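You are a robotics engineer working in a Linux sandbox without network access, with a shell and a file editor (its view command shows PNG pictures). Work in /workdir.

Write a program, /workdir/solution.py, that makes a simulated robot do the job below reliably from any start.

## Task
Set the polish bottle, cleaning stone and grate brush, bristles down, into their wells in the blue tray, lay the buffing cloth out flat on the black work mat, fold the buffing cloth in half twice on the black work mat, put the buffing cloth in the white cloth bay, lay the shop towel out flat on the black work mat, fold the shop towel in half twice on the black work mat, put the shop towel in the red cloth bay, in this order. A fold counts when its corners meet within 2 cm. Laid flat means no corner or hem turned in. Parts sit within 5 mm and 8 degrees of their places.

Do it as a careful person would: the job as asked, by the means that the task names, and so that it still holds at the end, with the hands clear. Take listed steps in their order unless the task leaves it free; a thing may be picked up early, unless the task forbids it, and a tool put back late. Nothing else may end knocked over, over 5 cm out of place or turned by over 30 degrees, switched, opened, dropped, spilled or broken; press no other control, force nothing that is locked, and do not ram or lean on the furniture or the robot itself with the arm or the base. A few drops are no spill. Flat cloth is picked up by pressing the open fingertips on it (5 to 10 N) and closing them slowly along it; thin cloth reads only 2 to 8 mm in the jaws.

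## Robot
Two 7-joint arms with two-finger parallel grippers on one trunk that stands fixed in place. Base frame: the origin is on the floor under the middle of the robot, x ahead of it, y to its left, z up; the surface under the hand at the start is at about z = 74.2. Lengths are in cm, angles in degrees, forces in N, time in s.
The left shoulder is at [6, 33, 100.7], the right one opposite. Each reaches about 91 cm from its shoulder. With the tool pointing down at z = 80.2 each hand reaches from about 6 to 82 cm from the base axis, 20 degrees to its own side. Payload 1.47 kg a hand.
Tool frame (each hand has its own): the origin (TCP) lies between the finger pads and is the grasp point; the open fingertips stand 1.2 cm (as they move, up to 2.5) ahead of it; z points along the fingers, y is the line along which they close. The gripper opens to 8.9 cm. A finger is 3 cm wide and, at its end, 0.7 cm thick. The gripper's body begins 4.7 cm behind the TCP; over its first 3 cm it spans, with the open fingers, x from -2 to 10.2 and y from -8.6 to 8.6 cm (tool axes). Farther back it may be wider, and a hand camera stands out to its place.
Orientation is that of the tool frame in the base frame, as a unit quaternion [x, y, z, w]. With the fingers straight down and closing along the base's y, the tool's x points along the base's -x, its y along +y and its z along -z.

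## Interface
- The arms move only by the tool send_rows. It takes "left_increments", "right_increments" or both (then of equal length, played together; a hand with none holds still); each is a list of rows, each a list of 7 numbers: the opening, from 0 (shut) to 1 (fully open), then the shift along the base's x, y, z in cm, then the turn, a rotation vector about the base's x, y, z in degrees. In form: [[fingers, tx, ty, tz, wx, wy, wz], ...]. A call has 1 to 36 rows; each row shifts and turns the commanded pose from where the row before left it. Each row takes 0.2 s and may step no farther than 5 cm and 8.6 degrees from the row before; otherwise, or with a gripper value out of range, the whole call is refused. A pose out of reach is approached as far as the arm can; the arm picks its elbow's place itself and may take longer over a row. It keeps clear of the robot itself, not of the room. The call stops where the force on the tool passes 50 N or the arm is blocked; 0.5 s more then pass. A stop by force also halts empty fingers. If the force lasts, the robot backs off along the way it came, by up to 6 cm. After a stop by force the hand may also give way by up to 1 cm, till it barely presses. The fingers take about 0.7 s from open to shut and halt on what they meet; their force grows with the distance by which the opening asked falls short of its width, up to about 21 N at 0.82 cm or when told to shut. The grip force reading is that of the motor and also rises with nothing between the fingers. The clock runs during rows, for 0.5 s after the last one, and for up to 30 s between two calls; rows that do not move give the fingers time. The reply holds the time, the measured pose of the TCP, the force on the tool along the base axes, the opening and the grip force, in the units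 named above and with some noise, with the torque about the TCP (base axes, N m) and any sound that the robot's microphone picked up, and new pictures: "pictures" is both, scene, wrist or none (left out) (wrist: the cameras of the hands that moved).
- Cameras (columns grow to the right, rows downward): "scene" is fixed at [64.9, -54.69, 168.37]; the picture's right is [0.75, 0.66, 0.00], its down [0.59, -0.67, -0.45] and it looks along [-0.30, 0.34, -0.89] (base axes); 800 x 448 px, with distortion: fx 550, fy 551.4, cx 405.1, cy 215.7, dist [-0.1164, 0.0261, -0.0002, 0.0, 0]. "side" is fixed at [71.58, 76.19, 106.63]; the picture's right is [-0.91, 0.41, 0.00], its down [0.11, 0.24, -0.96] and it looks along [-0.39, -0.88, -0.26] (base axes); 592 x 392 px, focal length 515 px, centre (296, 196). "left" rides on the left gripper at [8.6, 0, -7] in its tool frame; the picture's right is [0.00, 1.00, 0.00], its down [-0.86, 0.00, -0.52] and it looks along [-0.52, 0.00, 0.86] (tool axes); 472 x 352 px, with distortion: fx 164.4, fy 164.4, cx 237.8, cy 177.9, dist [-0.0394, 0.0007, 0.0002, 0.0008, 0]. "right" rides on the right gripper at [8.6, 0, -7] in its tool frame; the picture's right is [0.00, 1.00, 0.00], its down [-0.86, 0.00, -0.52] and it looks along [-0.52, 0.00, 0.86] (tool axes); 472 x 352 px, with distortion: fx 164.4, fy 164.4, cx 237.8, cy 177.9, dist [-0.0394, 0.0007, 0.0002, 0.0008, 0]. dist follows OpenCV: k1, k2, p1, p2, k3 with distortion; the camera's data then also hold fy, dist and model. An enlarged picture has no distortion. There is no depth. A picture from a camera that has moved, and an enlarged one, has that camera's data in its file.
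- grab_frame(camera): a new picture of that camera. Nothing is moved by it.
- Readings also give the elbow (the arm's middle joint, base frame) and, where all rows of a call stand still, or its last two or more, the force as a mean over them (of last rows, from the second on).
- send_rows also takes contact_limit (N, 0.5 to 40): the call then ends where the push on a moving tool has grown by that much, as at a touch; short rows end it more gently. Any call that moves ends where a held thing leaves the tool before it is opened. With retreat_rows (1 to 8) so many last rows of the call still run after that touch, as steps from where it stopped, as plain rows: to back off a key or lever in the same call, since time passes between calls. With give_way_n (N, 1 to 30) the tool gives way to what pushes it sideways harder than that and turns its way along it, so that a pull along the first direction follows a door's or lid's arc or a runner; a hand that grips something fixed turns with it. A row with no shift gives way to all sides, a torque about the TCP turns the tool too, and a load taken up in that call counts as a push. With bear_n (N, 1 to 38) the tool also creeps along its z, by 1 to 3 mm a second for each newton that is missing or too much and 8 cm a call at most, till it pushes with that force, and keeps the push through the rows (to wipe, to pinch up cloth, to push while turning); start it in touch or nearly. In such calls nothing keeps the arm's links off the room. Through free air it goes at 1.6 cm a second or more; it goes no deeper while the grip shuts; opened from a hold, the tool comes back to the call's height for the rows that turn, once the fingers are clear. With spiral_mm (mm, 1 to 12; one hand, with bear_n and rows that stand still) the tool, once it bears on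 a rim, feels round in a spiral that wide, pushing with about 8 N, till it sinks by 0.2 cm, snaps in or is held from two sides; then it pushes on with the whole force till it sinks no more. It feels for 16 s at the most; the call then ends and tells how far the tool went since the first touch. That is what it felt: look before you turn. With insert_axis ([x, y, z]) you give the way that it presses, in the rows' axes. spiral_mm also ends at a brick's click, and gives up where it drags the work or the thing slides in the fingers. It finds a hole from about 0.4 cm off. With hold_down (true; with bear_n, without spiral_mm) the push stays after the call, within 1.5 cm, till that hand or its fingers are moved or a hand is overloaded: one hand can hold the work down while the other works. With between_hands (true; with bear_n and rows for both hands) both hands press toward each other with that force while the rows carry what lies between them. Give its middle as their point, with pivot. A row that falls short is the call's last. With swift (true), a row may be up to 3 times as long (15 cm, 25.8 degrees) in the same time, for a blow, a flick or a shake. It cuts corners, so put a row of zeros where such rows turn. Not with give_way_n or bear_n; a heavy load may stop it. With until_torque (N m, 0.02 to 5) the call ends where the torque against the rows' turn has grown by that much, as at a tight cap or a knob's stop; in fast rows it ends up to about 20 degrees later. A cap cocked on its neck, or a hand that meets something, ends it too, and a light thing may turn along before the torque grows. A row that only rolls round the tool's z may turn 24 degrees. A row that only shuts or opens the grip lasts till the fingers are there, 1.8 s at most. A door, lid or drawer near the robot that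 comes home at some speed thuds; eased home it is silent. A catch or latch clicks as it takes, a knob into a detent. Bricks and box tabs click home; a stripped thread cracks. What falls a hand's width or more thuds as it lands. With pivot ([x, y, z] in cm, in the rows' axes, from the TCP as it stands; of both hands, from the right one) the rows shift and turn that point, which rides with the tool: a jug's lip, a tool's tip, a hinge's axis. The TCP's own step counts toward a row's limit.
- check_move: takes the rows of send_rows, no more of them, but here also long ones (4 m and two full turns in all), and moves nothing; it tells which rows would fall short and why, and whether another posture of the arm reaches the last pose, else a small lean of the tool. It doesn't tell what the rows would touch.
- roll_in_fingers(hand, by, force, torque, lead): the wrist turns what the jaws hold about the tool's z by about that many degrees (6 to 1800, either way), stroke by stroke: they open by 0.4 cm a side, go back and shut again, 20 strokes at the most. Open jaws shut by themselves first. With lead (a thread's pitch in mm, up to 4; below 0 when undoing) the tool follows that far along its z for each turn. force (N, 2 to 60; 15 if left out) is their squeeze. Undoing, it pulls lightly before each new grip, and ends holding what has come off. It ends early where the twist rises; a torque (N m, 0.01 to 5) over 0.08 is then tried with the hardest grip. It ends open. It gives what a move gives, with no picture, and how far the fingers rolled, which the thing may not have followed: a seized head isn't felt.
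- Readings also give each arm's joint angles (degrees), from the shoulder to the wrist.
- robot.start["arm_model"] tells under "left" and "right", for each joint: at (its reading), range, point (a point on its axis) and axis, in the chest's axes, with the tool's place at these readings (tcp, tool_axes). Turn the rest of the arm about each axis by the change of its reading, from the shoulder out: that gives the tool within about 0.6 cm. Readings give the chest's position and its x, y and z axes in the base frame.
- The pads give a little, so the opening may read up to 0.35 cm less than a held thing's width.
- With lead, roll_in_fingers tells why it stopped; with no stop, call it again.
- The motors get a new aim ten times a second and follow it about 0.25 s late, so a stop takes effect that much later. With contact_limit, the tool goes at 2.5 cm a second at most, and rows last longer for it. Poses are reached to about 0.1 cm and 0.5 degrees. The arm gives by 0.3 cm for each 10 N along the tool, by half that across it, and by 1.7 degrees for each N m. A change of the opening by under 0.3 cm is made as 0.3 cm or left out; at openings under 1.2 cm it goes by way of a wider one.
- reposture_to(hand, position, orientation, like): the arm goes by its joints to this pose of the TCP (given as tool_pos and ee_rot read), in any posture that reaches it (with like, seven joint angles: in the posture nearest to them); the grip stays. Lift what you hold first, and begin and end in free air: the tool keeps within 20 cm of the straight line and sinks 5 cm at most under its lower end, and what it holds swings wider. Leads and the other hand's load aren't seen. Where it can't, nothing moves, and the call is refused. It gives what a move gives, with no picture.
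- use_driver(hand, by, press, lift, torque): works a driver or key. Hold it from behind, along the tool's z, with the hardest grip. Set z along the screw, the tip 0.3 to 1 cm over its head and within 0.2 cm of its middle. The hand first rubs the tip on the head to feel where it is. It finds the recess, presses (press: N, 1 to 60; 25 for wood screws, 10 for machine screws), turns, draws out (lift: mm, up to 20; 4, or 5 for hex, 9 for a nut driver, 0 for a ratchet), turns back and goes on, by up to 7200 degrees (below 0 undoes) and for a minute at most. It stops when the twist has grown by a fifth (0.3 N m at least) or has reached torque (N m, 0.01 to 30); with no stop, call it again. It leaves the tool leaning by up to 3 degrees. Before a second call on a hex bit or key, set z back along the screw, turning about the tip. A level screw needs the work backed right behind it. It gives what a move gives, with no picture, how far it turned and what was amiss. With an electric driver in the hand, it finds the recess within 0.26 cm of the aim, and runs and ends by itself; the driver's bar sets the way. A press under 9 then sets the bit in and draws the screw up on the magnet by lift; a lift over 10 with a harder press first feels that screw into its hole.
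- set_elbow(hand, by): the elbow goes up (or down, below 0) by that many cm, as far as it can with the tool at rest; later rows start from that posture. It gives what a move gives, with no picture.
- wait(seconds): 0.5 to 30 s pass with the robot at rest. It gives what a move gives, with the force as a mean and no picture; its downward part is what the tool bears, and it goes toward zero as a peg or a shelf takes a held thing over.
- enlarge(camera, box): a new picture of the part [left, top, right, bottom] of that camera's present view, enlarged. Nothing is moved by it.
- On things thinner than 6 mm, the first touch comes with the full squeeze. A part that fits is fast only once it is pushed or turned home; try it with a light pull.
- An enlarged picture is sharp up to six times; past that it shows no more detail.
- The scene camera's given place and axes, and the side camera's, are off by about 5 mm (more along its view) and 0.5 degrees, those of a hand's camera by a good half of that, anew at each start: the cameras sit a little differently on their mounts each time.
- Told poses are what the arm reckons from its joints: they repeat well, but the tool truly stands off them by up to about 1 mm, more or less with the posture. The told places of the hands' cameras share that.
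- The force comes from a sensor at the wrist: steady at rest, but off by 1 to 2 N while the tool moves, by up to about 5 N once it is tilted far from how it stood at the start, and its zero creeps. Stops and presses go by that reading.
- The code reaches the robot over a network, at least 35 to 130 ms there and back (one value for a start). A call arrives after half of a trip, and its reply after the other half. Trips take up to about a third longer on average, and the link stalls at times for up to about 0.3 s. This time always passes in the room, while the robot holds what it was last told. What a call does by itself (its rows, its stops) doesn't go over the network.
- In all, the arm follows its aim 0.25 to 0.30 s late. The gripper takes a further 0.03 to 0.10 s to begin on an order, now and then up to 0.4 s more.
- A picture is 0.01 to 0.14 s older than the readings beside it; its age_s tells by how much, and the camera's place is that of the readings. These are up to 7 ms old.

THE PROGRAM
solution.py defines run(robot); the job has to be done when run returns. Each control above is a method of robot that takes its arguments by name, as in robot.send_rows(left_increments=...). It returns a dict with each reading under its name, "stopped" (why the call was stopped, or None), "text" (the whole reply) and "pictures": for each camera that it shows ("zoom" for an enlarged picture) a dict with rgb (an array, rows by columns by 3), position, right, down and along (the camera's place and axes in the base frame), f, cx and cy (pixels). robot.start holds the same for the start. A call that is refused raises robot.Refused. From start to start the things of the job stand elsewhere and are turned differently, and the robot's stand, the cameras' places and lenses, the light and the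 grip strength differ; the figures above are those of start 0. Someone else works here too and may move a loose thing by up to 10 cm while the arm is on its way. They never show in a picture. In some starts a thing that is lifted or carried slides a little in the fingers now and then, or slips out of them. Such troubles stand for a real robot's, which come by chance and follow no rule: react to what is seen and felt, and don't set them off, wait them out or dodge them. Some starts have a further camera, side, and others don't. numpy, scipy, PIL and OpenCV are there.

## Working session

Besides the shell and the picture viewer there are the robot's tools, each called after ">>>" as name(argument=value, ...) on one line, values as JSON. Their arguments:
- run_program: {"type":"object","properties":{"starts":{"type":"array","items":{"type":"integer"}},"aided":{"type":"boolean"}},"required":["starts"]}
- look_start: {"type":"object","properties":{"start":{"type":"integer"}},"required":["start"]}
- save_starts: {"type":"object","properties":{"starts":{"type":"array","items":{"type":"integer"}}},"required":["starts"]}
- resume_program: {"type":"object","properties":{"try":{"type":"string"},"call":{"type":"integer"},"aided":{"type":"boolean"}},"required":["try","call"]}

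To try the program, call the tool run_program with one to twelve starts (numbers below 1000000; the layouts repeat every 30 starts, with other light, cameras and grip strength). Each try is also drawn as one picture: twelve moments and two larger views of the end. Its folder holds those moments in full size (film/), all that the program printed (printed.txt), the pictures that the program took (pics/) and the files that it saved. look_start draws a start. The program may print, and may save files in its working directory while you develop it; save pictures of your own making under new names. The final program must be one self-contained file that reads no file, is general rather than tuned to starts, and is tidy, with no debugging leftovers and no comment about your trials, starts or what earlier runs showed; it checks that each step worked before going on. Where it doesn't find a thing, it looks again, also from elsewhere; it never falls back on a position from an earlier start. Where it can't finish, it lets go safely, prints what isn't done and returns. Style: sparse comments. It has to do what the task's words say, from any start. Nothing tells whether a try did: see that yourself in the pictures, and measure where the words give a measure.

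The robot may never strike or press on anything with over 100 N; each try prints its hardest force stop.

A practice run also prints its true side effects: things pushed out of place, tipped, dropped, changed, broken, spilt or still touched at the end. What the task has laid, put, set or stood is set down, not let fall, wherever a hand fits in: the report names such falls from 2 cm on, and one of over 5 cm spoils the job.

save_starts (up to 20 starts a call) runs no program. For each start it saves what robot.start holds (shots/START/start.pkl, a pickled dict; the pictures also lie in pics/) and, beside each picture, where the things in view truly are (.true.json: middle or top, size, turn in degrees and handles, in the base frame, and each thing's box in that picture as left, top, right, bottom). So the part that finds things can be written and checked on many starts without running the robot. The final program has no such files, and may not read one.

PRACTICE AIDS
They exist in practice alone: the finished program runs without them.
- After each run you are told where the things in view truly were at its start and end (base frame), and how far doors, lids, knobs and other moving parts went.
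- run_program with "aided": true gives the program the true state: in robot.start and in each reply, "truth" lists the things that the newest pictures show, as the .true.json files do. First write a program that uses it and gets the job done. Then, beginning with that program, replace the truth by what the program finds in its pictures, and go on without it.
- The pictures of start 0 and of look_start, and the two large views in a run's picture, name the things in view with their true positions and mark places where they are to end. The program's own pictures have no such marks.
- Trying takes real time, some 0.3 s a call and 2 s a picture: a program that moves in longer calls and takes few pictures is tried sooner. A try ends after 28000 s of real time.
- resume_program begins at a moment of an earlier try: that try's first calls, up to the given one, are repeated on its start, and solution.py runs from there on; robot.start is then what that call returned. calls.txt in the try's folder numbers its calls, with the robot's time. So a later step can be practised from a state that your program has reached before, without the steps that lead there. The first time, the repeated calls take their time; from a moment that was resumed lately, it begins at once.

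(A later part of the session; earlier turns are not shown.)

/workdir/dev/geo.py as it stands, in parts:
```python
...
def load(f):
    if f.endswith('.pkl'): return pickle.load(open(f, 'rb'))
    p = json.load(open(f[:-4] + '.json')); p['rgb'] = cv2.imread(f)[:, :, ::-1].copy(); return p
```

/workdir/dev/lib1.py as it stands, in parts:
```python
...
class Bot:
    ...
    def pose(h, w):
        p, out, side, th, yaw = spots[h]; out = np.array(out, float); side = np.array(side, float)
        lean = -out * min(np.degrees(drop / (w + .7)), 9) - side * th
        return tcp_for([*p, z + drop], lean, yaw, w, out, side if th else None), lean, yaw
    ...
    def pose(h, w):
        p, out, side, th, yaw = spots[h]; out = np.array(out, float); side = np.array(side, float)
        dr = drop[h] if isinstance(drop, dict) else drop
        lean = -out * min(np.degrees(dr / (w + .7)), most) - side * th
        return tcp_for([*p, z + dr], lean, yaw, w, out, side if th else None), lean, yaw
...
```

View /workdir/view/m.png

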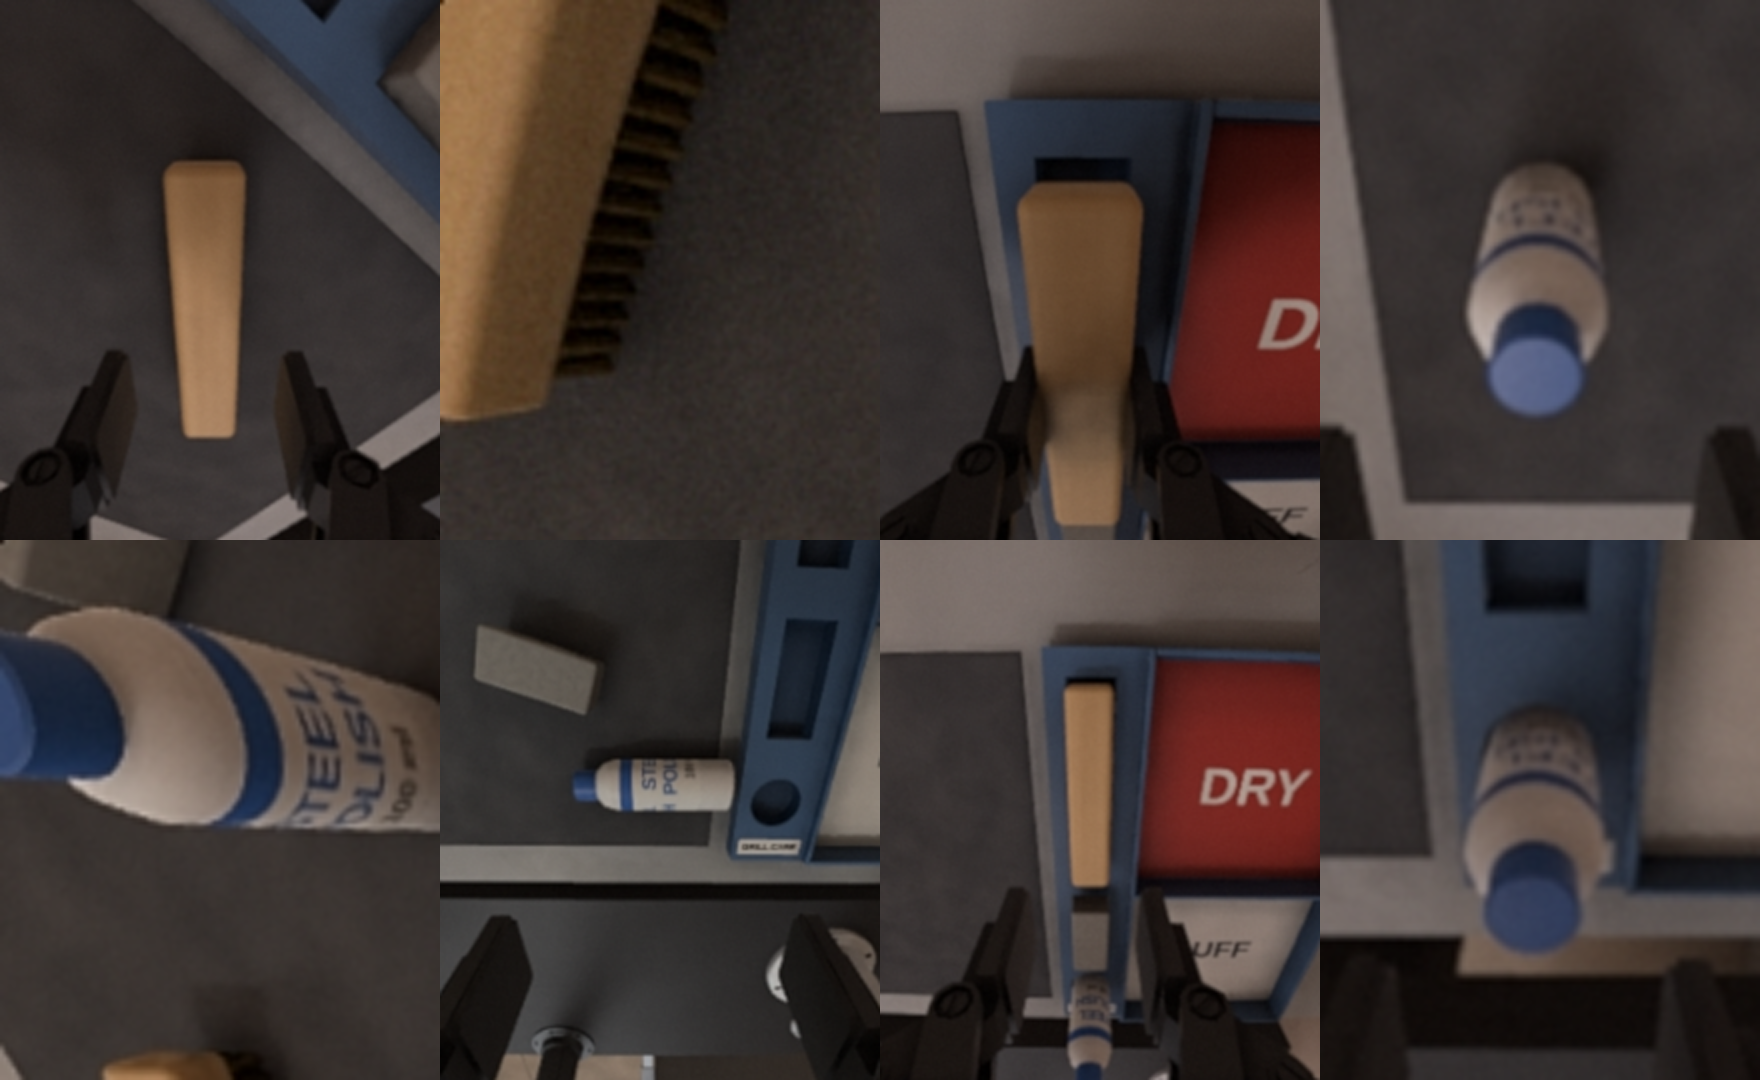

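```bash
mkdir -p /workdir/src; cd /workdir; cat > src/p0_head.py <<'E'
"""Packs the grill care kit: three parts into their wells, two cloths folded twice into their bays."""
import cv2
import numpy as np
from scipy.spatial.transform import Rotation

HANDS = ('left', 'right')
TABLE, MAT, STRIP, WELL_FLOOR, TRAY_TOP = 74.0, 74.2, 76.0, 74.4, 77.0
UP = np.array([0., 0., 1.])


class Trouble(Exception):
    """A step could not be done."""


def vec(*v):
    return np.hstack(v).astype(float)


def norm(v):
    return float(np.linalg.norm(v))


def unit(v):
    return np.asarray(v, float) / max(norm(v), 1e-9)


def bearing(v):
    return float(np.degrees(np.arctan2(v[1], v[0])))


def toward(angle):
    return vec(np.cos(np.radians(angle)), np.sin(np.radians(angle)))


def turn(*rotvec):
    return Rotation.from_rotvec(vec(*rotvec), degrees=True).as_matrix()


def wrap(angle, period=360):
    return (angle + period / 2) % period - period / 2


E
cat > src/p1_vision.py <<'E'
# ---------------------------------------------------------------- pictures

class Mount:
    """What is learnt about one camera: its offset from the told place, and its colour cast."""

    def __init__(self):
        self.offset = np.zeros(6)
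        self.white = None


class View:
    def __init__(self, picture, mount, opening=None):
        self.mount, self.opening = mount, opening
        self.told_axes = np.array([picture[k] for k in ('right', 'down', 'along')], float)
        self.told_place = vec(picture['position'])
        self.focal = vec(picture['f'], picture.get('fy') or picture['f'])
        self.centre = vec(picture['cx'], picture['cy']) - .5
        self.dist = picture.get('dist')
        self.rgb = cv2.GaussianBlur(np.asarray(picture['rgb'], np.float32)[..., :3], (0, 0), .6) + 4
        if mount.white is None:
            mount.white = self.neutral()
        self.rgb /= mount.white

    @property
    def place(self):
        return self.told_place + self.mount.offset[:3] @ self.told_axes

    @property
    def axes(self):
        return turn(self.mount.offset[3:]) @ self.told_axes

    def neutral(self):
        """The cast of the grey table and the black mat, which fill most of the work area."""
        rgb, seen = self.plan(Grid((25, -45), (70, 45), 1), TABLE)
        tint = np.log(rgb[seen] / rgb[seen][:, 1:2])
        mode = vec(.1, 0, -.1)
        for radius in (.4, .25, .15, .1, .1):
            near = np.linalg.norm(tint - mode, axis=1) < radius
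            mode = np.median(tint[near], axis=0) if near.any() else mode
        return np.exp(mode).astype(np.float32)

    def project(self, points):
        """Pixels of these points, and whether they are in view and clear of the own hand."""
        q = (np.asarray(points, float) - self.place) @ self.axes.T
        depth = np.maximum(q[..., 2], 1e-3)
        x, y = np.clip(q[..., 0] / depth, -2, 2), np.clip(q[..., 1] / depth, -2, 2)
        seen = q[..., 2] > 1
        if self.opening is not None:
            gap = (self.opening / 2 - .2) / 13
            seen &= (y < .08 + .08 * (self.opening / 8.9) ** 3) | ((np.abs(x) < gap) & (y < .6))
        if self.dist is not None:
            k1, k2, p1, p2, k3 = self.dist
            r2 = x * x + y * y
            k = 1 + r2 * (k1 + r2 * (k2 + r2 * k3))
            x, y = x * k + 2 * p1 * x * y + p2 * (r2 + 2 * x * x), y * k + p1 * (r2 + 2 * y * y) + 2 * p2 * x * y
        uv = np.stack([x, y], -1) * self.focal + self.centre
        seen &= ((uv > 1) & (uv < vec(self.rgb.shape[1::-1]) - 2)).all(-1)
        return uv, seen

    def sample(self, uv):
        return cv2.remap(self.rgb, uv.astype(np.float32), None, cv2.INTER_LINEAR, borderMode=cv2.BORDER_REPLICATE)

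    def plan(self, grid, z):
        """The picture as seen from straight above, true for things at height z."""
        uv, seen = self.project(np.dstack([grid.xy, np.full(grid.shape, z)]))
        return self.sample(uv), seen


class Grid:
    """Cells over the table; rows run along x, columns along y."""

    def __init__(self, low, high, cell):
        self.low, self.cell = vec(low), cell
        self.xy = np.dstack(np.meshgrid(*(np.arange(a, b, cell) for a, b in zip(low, high)), indexing='ij'))
        self.shape = self.xy.shape[:2]


def ramp(v, a, b):
    return np.clip((v - a) / (b - a), 0, 1)


def colour(name, rgb):
    """How surely each pixel has that colour, from 0 to 1, whatever its brightness."""
    red, blue = np.log(rgb[..., 0] / rgb[..., 1]), np.log(rgb[..., 2] / rgb[..., 1])
    if name == 'red':
        return ramp(red, .5, .7)
    if name == 'blue':
        return ramp(blue - red, .3, .5)
    if name == 'tan':
        return ramp(red, .06, .12) * ramp(red, .5, .4) * ramp(blue, -.15, -.25) * ramp(blue, -.85, -.7)
    if name == 'yellow':
        return ramp(blue, -.45, -.75) * ramp(red, -.1, 0)
    if name == 'green':
        return ramp(red, -.12, -.28) * ramp(blue, .12, 0)
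    return ramp(np.hypot(red, blue), .25, .12)


# ---------------------------------------------------------------- rigid things

def rectangle(length, width, centre=(0, 0)):
    return np.array([[1, 1], [-1, 1], [-1, -1], [1, -1]]) * vec(length, width) / 2 + centre


def circle(radius, centre=(0, 0), sides=16):
    return np.array([toward(a) for a in np.arange(sides) * 360 / sides]) * radius + centre


def layers(*rings):
    return np.vstack([np.c_[ring, np.full(len(ring), z)] for ring, z in rings])


class Pose:
    def __init__(self, place, axes):
        self.place, self.axes = vec(place), np.asarray(axes, float)

    def apply(self, points):
        return points @ self.axes.T + self.place

    def moved(self, step):
        return Pose(self.place + step[:3], turn(step[3:]) @ self.axes)


class Model:
    """A thing as convex solids, seen by their silhouettes, and as flat rings that are dark inside."""

    def __init__(self, solids=(), rings=(), creases=(), spacing=.35):
        self.solids, self.rings, self.creases, self.spacing = solids, rings, creases, spacing

    def outline(self, view, pose):
        """Points on the visible edges, their outward directions in the picture, and whether the outside is brighter."""
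        loops = [(ring, 1, None) for ring in self.rings] + [(ring, 0, None) for ring in self.creases]
        hulls = []
        for solid in self.solids:
            uv = view.project(pose.apply(solid))[0].astype(np.float32)
            order = cv2.convexHull(uv, returnPoints=False)[:, 0]
            loops.append((solid[order], 0, list(hulls)))
            hulls.append(uv[order])
        out = []
        for loop, sign, covers in loops:
            loop = np.vstack([loop, loop[:1]])
            along = np.r_[0, np.cumsum(np.linalg.norm(np.diff(loop, axis=0), axis=1))]
            marks = np.arange(self.spacing / 2, along[-1], self.spacing)
            points, ahead = (np.stack([np.interp(marks + d, along, c) for c in loop.T], 1) for d in (0, .02))
            uv, seen = view.project(pose.apply(points))
            normal = (view.project(pose.apply(ahead))[0] - uv)[:, ::-1] * (1, -1)
            normal /= np.maximum(np.linalg.norm(normal, axis=1, keepdims=True), 1e-9)
            normal *= np.sign(((uv - uv.mean(0)) * normal).sum())
            for cover in covers or ():
                seen &= np.array([cv2.pointPolygonTest(cover, tuple(p), True) < -1 for p in uv.tolist()])
            out.append((points[seen], normal[seen], np.full(seen.sum(), sign), len(seen)))
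        points, normals, signs, counts = zip(*out)
        return np.vstack(points), np.vstack(normals), np.hstack(signs), sum(counts)


def find_edges(view, uv, normals, signs, reach):
    """Offsets, in pixels along the normals, to the nearest clear edges, and how clear they are."""
    steps = np.arange(-np.ceil(2 * reach) - 2, np.ceil(2 * reach) + 3) / 2
    lines = uv[:, None] + steps[None, :, None] * normals[:, None]
    profile = sum(view.sample(lines + k * normals[:, None, ::-1] * (1, -1)) for k in (-1.5, 0, 1.5))
    level = cv2.blur(profile.mean(-1), (13, 1))[:, 1:-1]
    slope = (profile[:, 2:] - profile[:, :-2]) / level[..., None]
    steps = steps[1:-1]
    signs = signs[:, None]
    strength = np.where(signs == 0, np.sqrt((slope ** 2).mean(-1)), np.maximum(signs * slope.mean(-1), 0))
    before, here, after = strength[:, :-2], strength[:, 1:-1], strength[:, 2:]
    merit = np.tanh(here / .08) * np.exp(-.7 * (steps[1:-1] / reach) ** 2) * ((here >= before) & (here > after))
    rows, best = np.arange(len(uv)), merit.argmax(1)
    a, b, c = before[rows, best], here[rows, best], after[rows, best]
    offsets = steps[1:-1][best] + np.clip((a - c) / np.minimum(2 * (a - 2 * b + c), -1e-9), -.5, .5) / 2
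    return offsets, np.tanh((b / .035) ** 2) * (merit[rows, best] > 0)


ON_TABLE = vec(3, 3, .001, .001, .001, 30)
HELD_STILL = np.full(6, .001)
MOUNT_PLAY = vec(.3, .3, .3, .3, .3, .3)


def fit(views, model, pose, freedom=ON_TABLE, reaches=(.7, .4, .25, .15), mount=None):
    """Draws a pose, and a camera's offset if its mount is given, onto the edges; also tells the share of edges met."""
    spread = vec(freedom, MOUNT_PLAY if mount else [])
    state = vec(np.zeros(6), mount.offset if mount else [])

    def pixels(view, points, state):
        if mount:
            mount.offset = state[6:]
        return view.project(pose.moved(state[:6]).apply(points))[0]

    met = 0
    for reach in reaches:
        slopes, gaps, weights, scales, wanted = [], [], [], [], 0
        for view in views:
            points, normals, signs, count = model.outline(view, pose.moved(state[:6]))
            if len(points) < .3 * count:
                continue
            wanted += max(len(points), .7 * count)
            scale = max(reach * view.focal[0] / norm(pose.place - view.place), 1.5)
            uv = pixels(view, points, state)
            gap, weight = find_edges(view, uv, normals, signs, scale)
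            slopes.append(np.stack([((pixels(view, points, state + d) - uv) * normals).sum(1) / .01
                                    for d in np.eye(len(state)) * .01], 1))
            pixels(view, points, state)
            gaps.append(gap), weights.append(weight), scales.append(np.full(len(gap), scale / 2))
        if not wanted:
            return pose, 0
        slopes, gaps, weights, scales = np.vstack(slopes), np.hstack(gaps), np.hstack(weights), np.hstack(scales)
        step = np.zeros(len(state))
        for _ in range(5):
            w = weights / (1 + ((gaps - slopes @ step) / scales) ** 2) ** 2
            step = np.linalg.solve(slopes.T * w @ slopes + np.diag(spread ** -2.), slopes.T @ (w * gaps) - state / spread ** 2)
        state = state + step
        met = (weights * np.exp(-((gaps - slopes @ step) / scales) ** 2 / 2)).sum() / wanted
        if mount:
            mount.offset = state[6:]
    return pose.moved(state[:6]), float(met)


def search(views, grid, z, rings, patches, angles, count=3):
    """The likeliest places and turns of a flat figure at height z: rings show as edges, patches by their colour."""
    plans = [view.plan(grid, z) for view in views]
    share = np.array([seen for _, seen in plans], np.float32)
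    share /= np.maximum(share.sum(0), 1)
    logs = [cv2.GaussianBlur(np.log(rgb), (0, 0), 1) for rgb, _ in plans]
    slopes = [np.gradient(log / grid.cell, axis=(0, 1)) for log in logs]
    tints = {name: sum(colour(name, rgb) * w for (rgb, _), w in zip(plans, share)) for _, name in patches}
    edges = [sum(np.tanh(np.abs(dx * c + dy * s).mean(-1) / .1) * w for (dx, dy), w in zip(slopes, share)).astype(np.float32)
             for c, s in map(toward, np.arange(18) * 10.)]
    half = int(max(np.abs(shape).max() * 1.2 for shape in list(rings) + [p for p, _ in patches]) / grid.cell) + 3

    def mean_over(image, shape, filled):
        kernel = np.zeros((2 * half + 1,) * 2, np.uint8)
        corners = np.round((shape[:, ::-1] / grid.cell + half) * 16).astype(np.int32)
        if filled:
            cv2.fillPoly(kernel, [corners], 255, cv2.LINE_AA, 4)
        else:
            cv2.polylines(kernel, [corners], False, 255, 1, cv2.LINE_AA, 4)
        return cv2.filter2D(image, -1, kernel / np.float32(kernel.sum()), borderType=cv2.BORDER_CONSTANT)

    best, best_angle = np.full(grid.shape, -np.inf), np.zeros(grid.shape)
    for angle in angles:
        spin = turn(0, 0, angle)[:2, :2].T
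        sides = [np.array([a, b]) for ring in rings for a, b in zip(ring @ spin, np.roll(ring @ spin, 1, 0))]
        score = np.mean([np.log(mean_over(edges[round(bearing(s[1] - s[0]) / 10 + 9) % 18], s, False) + .05) for s in sides], 0)
        for shape, name in patches:
            score += np.log(mean_over(tints[name], shape @ spin, True) + .05)
        best_angle[score > best] = angle
        best = np.maximum(best, score)
    found = []
    for _ in range(count):
        at = np.unravel_index(best.argmax(), grid.shape)
        found.append((grid.xy[at], best_angle[at], float(np.exp(best[at]))))
        best[np.linalg.norm(grid.xy - grid.xy[at], axis=-1) < 2] = -np.inf
    return found


E
cat > dev/vt.py <<'E'
import sys, glob, pickle, time
exec(open('/workdir/src/p0_head.py').read() + open('/workdir/src/p1_vision.py').read())
np.set_printoptions(precision=2, suppress=True, linewidth=200)
def L(f): return pickle.load(open(f, 'rb'))
def V(f, mount, h='right'):
    p = L(f); v = View(p, mount, p['pose'][h + '_opening']); v.T = {t['name']: t for t in p['truth'] or []}; v.raw = p; return v
def draw(v, model, pose, k=2, crop=None):
    im = cv2.resize(v.raw['rgb'][:, :, ::-1], None, fx=k, fy=k, interpolation=cv2.INTER_CUBIC)
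    P = model.outline(v, pose)[0]; uv = (v.project(pose.apply(P))[0] + .5) * k
    for p in uv: cv2.circle(im, (int(p[0]), int(p[1])), 1, (0, 255, 0), -1)
    if crop:
        c = (v.project(pose.place)[0] * k).astype(int); im = cv2.getRectSubPix(im, (crop, crop), (float(c[0]), float(c[1])))
    return im
def sheet(ims, cols):
    ims = ims + [ims[0] * 0] * (-len(ims) % cols)
    cv2.imwrite('/workdir/view/m.png', np.vstack([np.hstack(ims[i:i + cols]) for i in range(0, len(ims), cols)]))
RUNS = sorted(glob.glob('/workdir/runs/048_*'))
E
cat > dev/t2.py <<'E'
exec(open('/workdir/dev/vt.py').read())
WELLS = [layers((circle(2.05, (-12.95, 9.5), 24), 0)), layers((rectangle(7.4, 3.4, (-4.05, 9.55)), 0)), layers((rectangle(14.4, 3.2, (9.2, 9.55)), 0))]
M = Model(rings=WELLS); ims = []
for r in RUNS:
    m = Mount(); sv = V(r + '/sv0.pkl', m); vs = [V(r + f'/tr{k}.pkl', m) for k in range(3)]
    tr = vec(vs[0].T['care kit tray']['centre'][:2], STRIP); t0 = time.time()
    p, q = fit(vs, M, Pose(tr, np.eye(3)), reaches=(.7, .5, .3, .2, .15), mount=m)
    # measure each well on its own
    out = []
    for w in WELLS:
        c = w.mean(0); best = None; res = []
        for v in vs:
            P, n, s, _ = Model(rings=[w]).outline(v, p); uv = v.project(p.apply(P))[0]; g, wt = find_edges(v, uv, n, s, 3)
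            J = np.stack([((v.project(p.apply(P + d * .01))[0] - uv) * n).sum(1) / .01 for d in (vec(1, 0, 0), vec(0, 1, 0), (P - c) / np.abs(w - c).max(0).clip(.1) * (1, 0, 0), (P - c) / np.abs(w - c).max(0).clip(.1) * (0, 1, 0))], 1)
            res.append(np.c_[J, g] * wt[:, None])
        A = np.vstack(res); x = np.linalg.lstsq(A[:, :4], A[:, 4], rcond=None)[0]; out.append(x)
    print(r[-8:], m.white, p.place - tr, round(bearing(p.axes[:, 0]), 2), round(q, 2), m.offset, '|', *out, round(time.time() - t0, 2))
    if len(ims) < 6: ims += [draw(v, M, p, 2)[:500, 170:770] for v in vs]
sheet(ims, 3)
E
python3 dev/t2.py
```

```text
8_start0 [1.05 1.   0.97] [ 0.15  0.   -0.  ] -0.09 0.82 [ 0.13  0.32 -0.41  0.13  0.11  0.09] | [-0.02  0.02 -0.03 -0.05] [-0.24 -0.   -0.04 -0.04] [ 0.03  0.01 -0.03 -0.04] 0.06
8_start1 [1.05 1.   0.95] [-0.07 -0.05 -0.  ] 0.25 0.88 [ 0.04  0.06 -0.28  0.17 -0.02 -0.  ] | [ 0.    0.03 -0.02 -0.04] [ 0.   -0.02  0.03 -0.01] [ 0.25  0.01 -0.21 -0.02] 0.05
_start10 [1.08 1.   0.96] [-0.14 -0.02 -0.  ] -0.16 0.88 [-0.21  0.55 -0.39  0.12 -0.17 -0.13] | [ 0.01  0.03 -0.01 -0.02] [-0.01 -0.01  0.02 -0.01] [ 0.23  0.   -0.21 -0.01] 0.06
_start11 [1.14 1.   0.89] [-0.1   0.06 -0.  ] 0.03 0.87 [-0.07  0.1  -0.31 -0.05 -0.14 -0.1 ] | [-0.    0.03 -0.04 -0.05] [-0.   -0.    0.01 -0.01] [ 0.25  0.   -0.2  -0.01] 0.05
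_start14 [1.12 1.   0.91] [-0.06 -0.05 -0.  ] 0.09 0.87 [ 0.23  0.26 -0.31  0.03  0.04  0.06] | [ 0.01  0.02 -0.   -0.02] [-0.02 -0.01  0.03  0.  ] [ 0.25  0.01 -0.15 -0.02] 0.05
_start17 [1.12 1.   0.93] [-0.09  0.09 -0.  ] -0.04 0.88 [-0.14  0.03 -0.49 -0.15 -0.13 -0.1 ] | [ 0.01  0.02 -0.02 -0.02] [-0.01 -0.01  0.03 -0.01] [ 0.19  0.01 -0.22 -0.02] 0.05
8_start2 [1.11 1.   0.96] [-0.14  0.05 -0.  ] -0.13 0.87 [ 0.4   0.25 -0.53  0.25  0.06  0.12] | [-0.    0.02 -0.04 -0.05] [-0.    0.    0.01 -0.03] [ 0.26  0.01 -0.2  -0.02] 0.05
_start23 [1.13 1.   0.93] [-0.18  0.08 -0.  ] -0.12 0.87 [-0.09  0.01 -0.69  0.05  0.04  0.03] | [-0.    0.03 -0.04 -0.06] [ 0.   -0.01  0.01 -0.02] [ 0.26  0.   -0.21 -0.01] 0.05
8_start3 [1.08 1.   0.97] [ 0.19  0.08 -0.  ] -0.28 0.78 [ 0.05 -0.36 -0.83  0.05 -0.31 -0.18] | [-0.07  0.02 -0.08 -0.09] [-0.27 -0.   -0.06 -0.05] [ 0.04  0.02 -0.01 -0.06] 0.05
8_start5 [1.1  1.   0.92] [-0.23 -0.07 -0.  ] -0.35 0.86 [ 0.19  0.35 -0.42 -0.02 -0.13 -0.04] | [-0.01  0.02 -0.01 -0.03] [ 0.02 -0.01  0.05 -0.03] [ 0.22  0.   -0.17 -0.03] 0.05
8_start6 [1.09 1.   0.94] [-0.09  0.06 -0.  ] -0.19 0.88 [ 0.07 -0.06 -0.4   0.07  0.23  0.15] | [ 0.01  0.02  0.   -0.02] [-0.03 -0.01  0.03 -0.02] [ 0.2   0.01 -0.19 -0.01] 0.05
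8_start9 [1.06 1.   0.97] [-0.24  0.09  0.  ] -0.03 0.89 [-0.22  0.01  0.19 -0.11  0.05 -0.01] | [-0.    0.02 -0.01 -0.02] [ 0.01 -0.01  0.04 -0.01] [ 0.25  0.   -0.19 -0.01] 0.05
```

View /workdir/view/m.png

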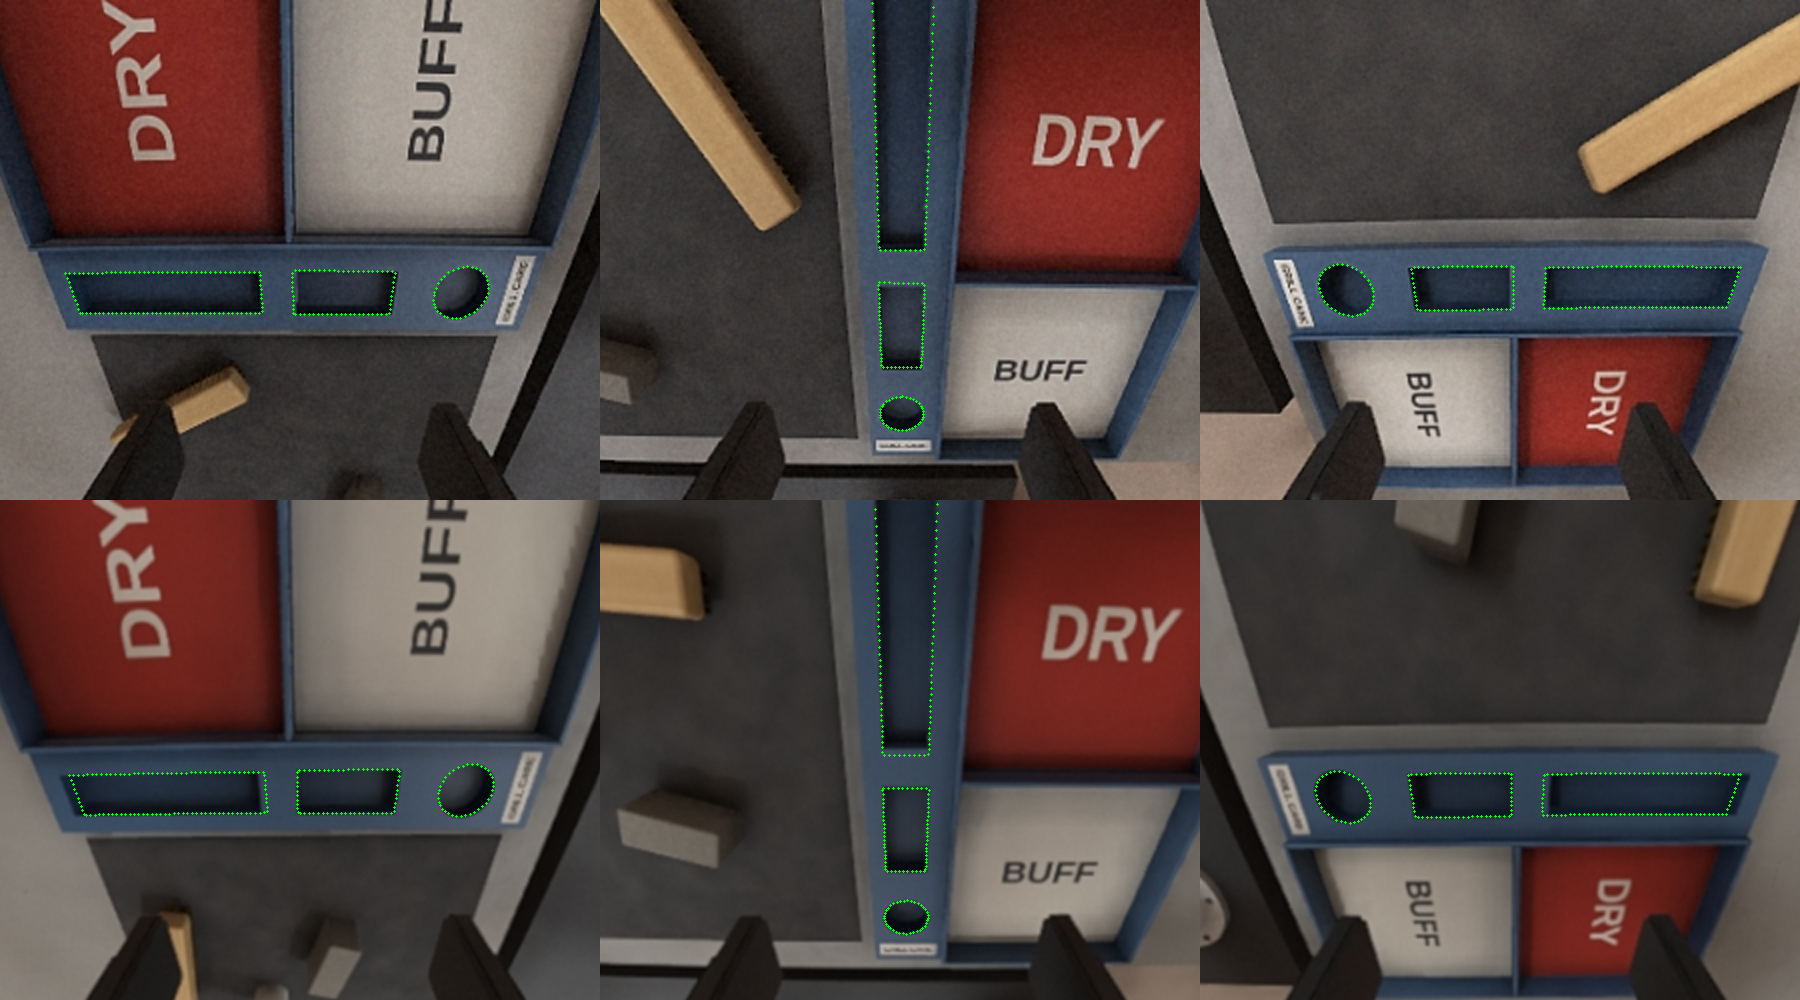

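```bash
cd /workdir; cat > dev/t3.py <<'E'
exec(open('/workdir/dev/vt.py').read())
from scipy.optimize import least_squares
def wells(x):
    z = x[0]
    return [layers((circle(x[1], x[2:4], 24), z)), layers((rectangle(x[4], x[5], x[6:8]), z)), layers((rectangle(x[8], x[9], x[10:12]), z))]
x = vec(0, 2.05, -12.95, 9.55, 7.4, 3.4, -4.05, 9.55, 14.4, 3.2, 9.5, 9.55)
data = []
for r in RUNS:
    m = Mount(); sv = V(r + '/sv0.pkl', m); data.append((m, [V(r + f'/tr{k}.pkl', m) for k in range(3)] + [V(r + f'/sv{k}.pkl', m) for k in range(2)]))
for it in range(4):
    rows = []; N = 12 + 6 * len(data)
    for j, (m, vs) in enumerate(data):
        tr = Pose(vec(vs[0].T['care kit tray']['centre'][:2], STRIP), np.eye(3))
        for v in vs:
            for i in range(4):
                def pts(x):
                    ring = (wells(x) + [layers((rectangle(36, 33.6, (0, 31)), MAT - STRIP))])[i]; t = np.linspace(.06, .94, 16 if i else 2)[:, None, None]
                    nx = np.roll(ring, -1, 0); return (ring * (1 - t) + nx * t).reshape(-1, 3), (ring * (.99 - t) + nx * (t + .01)).reshape(-1, 3)
                P, Q = pts(x); uv, seen = v.project(tr.apply(P)); n = (v.project(tr.apply(Q))[0] - uv)[:, ::-1] * (1, -1); n /= np.linalg.norm(n, axis=1, keepdims=True) + 1e-9
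                if seen.sum() < 5: continue
                n *= np.sign(((uv - v.project(tr.apply(P.mean(0)))[0]) * n).sum(1))[:, None]
                g, w = find_edges(v, uv[seen], n[seen], np.ones(seen.sum()), 5 if it < 2 else 2)
                J = np.zeros((seen.sum(), N))
                for k in range(12): J[:, k] = ((v.project(tr.apply(pts(x + np.eye(12)[k] * .01)[0]))[0] - uv) * n).sum(1)[seen] / .01
                o = m.offset.copy()
                for k in range(6): m.offset = o + np.eye(6)[k] * .01; J[:, 12 + 6 * j + k] = ((v.project(tr.apply(P))[0] - uv) * n).sum(1)[seen] / .01
                m.offset = o; rows.append(np.c_[J, g, w])
    A = np.vstack(rows); J, g, w0 = A[:, :-2], A[:, -2], A[:, -1]; s = np.zeros(N); pr = np.r_[np.full(12, .01), np.full(N - 12, 10.)]; cur = np.r_[np.zeros(12), np.hstack([m.offset for m, _ in data])]
    for k in range(8):
        w = w0 / (1 + ((g - J @ s) / (2 if it < 2 else .7)) ** 2) ** 2; s = np.linalg.solve(J.T * w @ J + np.diag(pr), J.T @ (w * g) - pr * cur)
    x = x + s[:12]
    for j, (m, _) in enumerate(data): m.offset = m.offset + s[12 + 6 * j:18 + 6 * j]
    print(x, np.median(np.abs(g - J @ s)))
O = np.array([m.offset for m, _ in data]); print(O, O.mean(0), O.std(0))
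E
python3 dev/t3.py
```

```text
[  0.29   1.95 -12.78   9.57   7.27   3.3   -4.09   9.57  14.32   3.1    9.43   9.56] 0.2742118727124197
[  0.3    1.97 -12.78   9.57   7.27   3.3   -4.09   9.57  14.32   3.1    9.43   9.56] 0.26577546095162885
[  0.32   1.96 -12.76   9.58   7.27   3.29  -4.08   9.58  14.31   3.1    9.43   9.57] 0.24863159125558054
[  0.32   1.96 -12.76   9.58   7.27   3.29  -4.08   9.58  14.31   3.1    9.43   9.57] 0.2510506261151965
[[ 0.16  0.47 -0.63  0.1   0.18  0.06]
 [ 0.01  0.14  0.09  0.17  0.08 -0.49]
 [-0.25  0.61 -0.09  0.09 -0.26  0.01]
 [ 0.06  0.22  0.05 -0.2   0.13 -0.21]
 [ 0.21  0.27  0.01  0.03  0.1  -0.04]
 [-0.05  0.12 -0.21 -0.21 -0.   -0.14]
 [ 0.37  0.32 -0.15  0.2   0.02  0.13]
 [-0.01  0.13 -0.27 -0.14  0.12  0.16]
 [ 0.22 -0.04 -1.   -0.31 -0.09 -0.04]
 [ 0.09  0.32 -0.04 -0.02 -0.32  0.08]
 [ 0.13 -0.03 -0.14  0.18  0.34  0.3 ]
 [-0.09  0.04  0.47 -0.07  0.16  0.09]] [ 0.07  0.21 -0.16 -0.02  0.04 -0.01] [0.16 0.19 0.35 0.16 0.18 0.19]
```

```bash
cd /workdir; sed -i 's/^TABLE, MAT, STRIP, WELL_FLOOR, TRAY_TOP = .*/TABLE, MAT, STRIP, WELL_FLOOR, TRAY_TOP = 74.0, 74.2, 76.35, 74.4, 77.0/' src/p0_head.py
cat > src/p2_things.py <<'E'
class Part:
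    """A part's own frame lies in its middle, x along its length, z up when it stands as it should."""

    def __init__(self, name, size, well, model, tint, grip_height):
        self.name, self.size, self.well, self.model = name, vec(size), vec(well), model
        self.tint, self.grip_height = tint, grip_height

    def resting(self, xy, angle, lie, floor=MAT):
        axes = turn(0, 0, angle) @ turn(LIES[lie])
        return Pose(vec(xy, floor + np.abs(axes[2]) @ self.size / 2), axes)


LIES = {'upright': (0, 0, 0), 'side': (90, 0, 0), 'end': (0, 90, 0), 'back': (180, 0, 0)}
BOTTLE = Part('polish bottle', (3.8, 3.8, 11.9), (-12.78, 9.58), Model([
    layers((circle(1.1), 4.25), (circle(1.1), 5.9)),
    layers((circle(1.75), -5.95), (circle(1.9), -5.7), (circle(1.9), 2.7), (circle(1.7), 3.5), (circle(1.1), 4.2))]), 'grey', 7.3)
STONE = Part('cleaning stone', (7.1, 3.1, 4.2), (-4.08, 9.58), Model([
    layers((rectangle(7.05, 3.05), -2.1), (rectangle(7.05, 3.05), 2.1))]), 'grey', 4.2)
BRUSH = Part('grate brush', (14.1, 2.9, 3.8), (9.42, 9.58), Model([
    layers((rectangle(13.7, 2.5), -.2), (rectangle(14.05, 2.85), .2), (rectangle(14.05, 2.85), 1.5), (rectangle(13.5, 2.3), 1.9))]), 'tan', 4.2)
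PARTS = (BOTTLE, STONE, BRUSH)
WELL_RIMS = [circle(1.97, BOTTLE.well, 24), rectangle(7.27, 3.3, STONE.well), rectangle(14.3, 3.1, BRUSH.well)]
WELLS = Model(rings=[layers((rim, 0)) for rim in WELL_RIMS])
MAT_RIM = rectangle(36, 33.6)
WORK_MAT = Model(rings=[layers((MAT_RIM, 0))], spacing=1)
WHITE_BAY, RED_BAY, BAY_SIZE = vec(-9, -3.2), vec(9, -3.2), vec(17.6, 18)


E
sed -i "s#open('/workdir/src/p1_vision.py').read())#open('/workdir/src/p1_vision.py').read() + open('/workdir/src/p2_things.py').read())#" dev/vt.py
cat >> dev/vt.py <<'E'
def calibrated(r):
    m = Mount(); sv = V(r + '/sv0.pkl', m); vs = [V(r + f'/tr{k}.pkl', m) for k in range(3)] + [sv]
    tr = vec(vs[0].T['care kit tray']['centre'][:2], STRIP)
    p, q = fit(vs, WELLS, Pose(tr, np.eye(3)), reaches=(.7, .5, .3, .2, .15), mount=m); return m, p, q, tr
def true_pose(part, t): return Pose(t['centre'], turn(0, 0, t['yaw'] + 90))
E
cat > dev/t4.py <<'E'
exec(open('/workdir/dev/vt.py').read())
ims = []; E = {}
for r in RUNS:
    m, p, q, tr = calibrated(r); s = f'{r[-8:]} {p.place[:2] - tr[:2]} {bearing(p.axes[:, 0]):.2f} {q:.2f} {m.offset}'
    for i, part in enumerate(PARTS):
        for f in (f'p{i}0b', f'p{i}0c')[:2 if i else 1]:
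            try: v = V(f'{r}/{f}.pkl', m)
            except FileNotFoundError: continue
            t = true_pose(part, v.T[part.name]); g, q = fit([v], part.model, part.resting(t.place[:2] + (.3, -.2), bearing(t.axes[:, 0]) + 3, 'upright'))
            R = Rotation.from_quat(v.raw['pose']['right_ee_rot']).as_matrix(); e = ((g.place - t.place) @ R)[:2]
            E.setdefault(f, []).append(vec(e, wrap(bearing(g.axes[:, 0]) - bearing(t.axes[:, 0])), q))
            if r in RUNS[4:8]: ims.append(draw(v, part.model, g, 2.5, 370))
    print(s)
for f, e in E.items(): e = np.array(e); print(f, 'mean', e.mean(0), 'std', e.std(0), 'max', np.abs(e).max(0), 'minq', e[:, 3].min().round(2))
sheet(ims, 5)
E
python3 dev/t4.py
```

```text
8_start0 [-0.05 -0.04] -0.12 0.94 [ 0.17  0.51 -0.63  0.07  0.2  -0.03]
8_start1 [ 0.05 -0.09] 0.17 0.97 [ 0.05  0.14  0.05  0.15  0.03 -0.13]
_start10 [-0.03 -0.06] -0.13 0.95 [-0.2   0.64 -0.11  0.06 -0.14 -0.18]
_start11 [-0.    0.02] -0.21 0.94 [ 0.    0.16  0.03 -0.05  0.09 -0.34]
_start14 [ 0.02 -0.09] -0.09 0.95 [ 0.32  0.38 -0.   -0.12  0.28 -0.11]
_start17 [0.01 0.05] -0.02 0.96 [-0.12  0.13 -0.23 -0.18 -0.11 -0.16]
8_start2 [0.01 0.01] 0.00 0.96 [ 0.4   0.34 -0.19  0.2   0.06  0.17]
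_start23 [-0.    0.04] 0.11 0.87 [-0.06  0.12 -0.35 -0.06  0.04  0.2 ]
8_start3 [-0.02  0.04] -0.26 0.95 [ 0.15 -0.1  -1.04 -0.14 -0.15 -0.23]
8_start5 [-0.08 -0.1 ] -0.32 0.95 [ 0.2   0.41 -0.05 -0.05 -0.06 -0.08]
8_start6 [0.04 0.03] 0.08 0.95 [ 0.12  0.01 -0.16  0.12  0.32  0.38]
8_start9 [-0.1   0.04] -0.03 0.97 [-0.22  0.07  0.51 -0.09  0.04 -0.08]
p00b mean [-0.03 -0.01  7.98  0.81] std [ 0.06  0.07 19.65  0.07] max [ 0.12  0.13 48.31  0.89] minq 0.65
p10b mean [-0.07 -0.03 -0.27  0.89] std [0.06 0.07 0.36 0.08] max [0.16 0.18 0.85 0.95] minq 0.66
p10c mean [-0.08 -0.02 -0.78  0.82] std [0.1  0.06 1.8  0.22] max [0.23 0.12 6.62 0.95] minq 0.1
p20b mean [-0.26 -0.04 -0.13  0.81] std [0.05 0.1  0.34 0.07] max [0.34 0.22 0.75 0.91] minq 0.7
p20c mean [-0.17 -0.05 -0.02  0.66] std [0.13 0.07 0.55 0.1 ] max [0.32 0.19 1.47 0.79] minq 0.5
```

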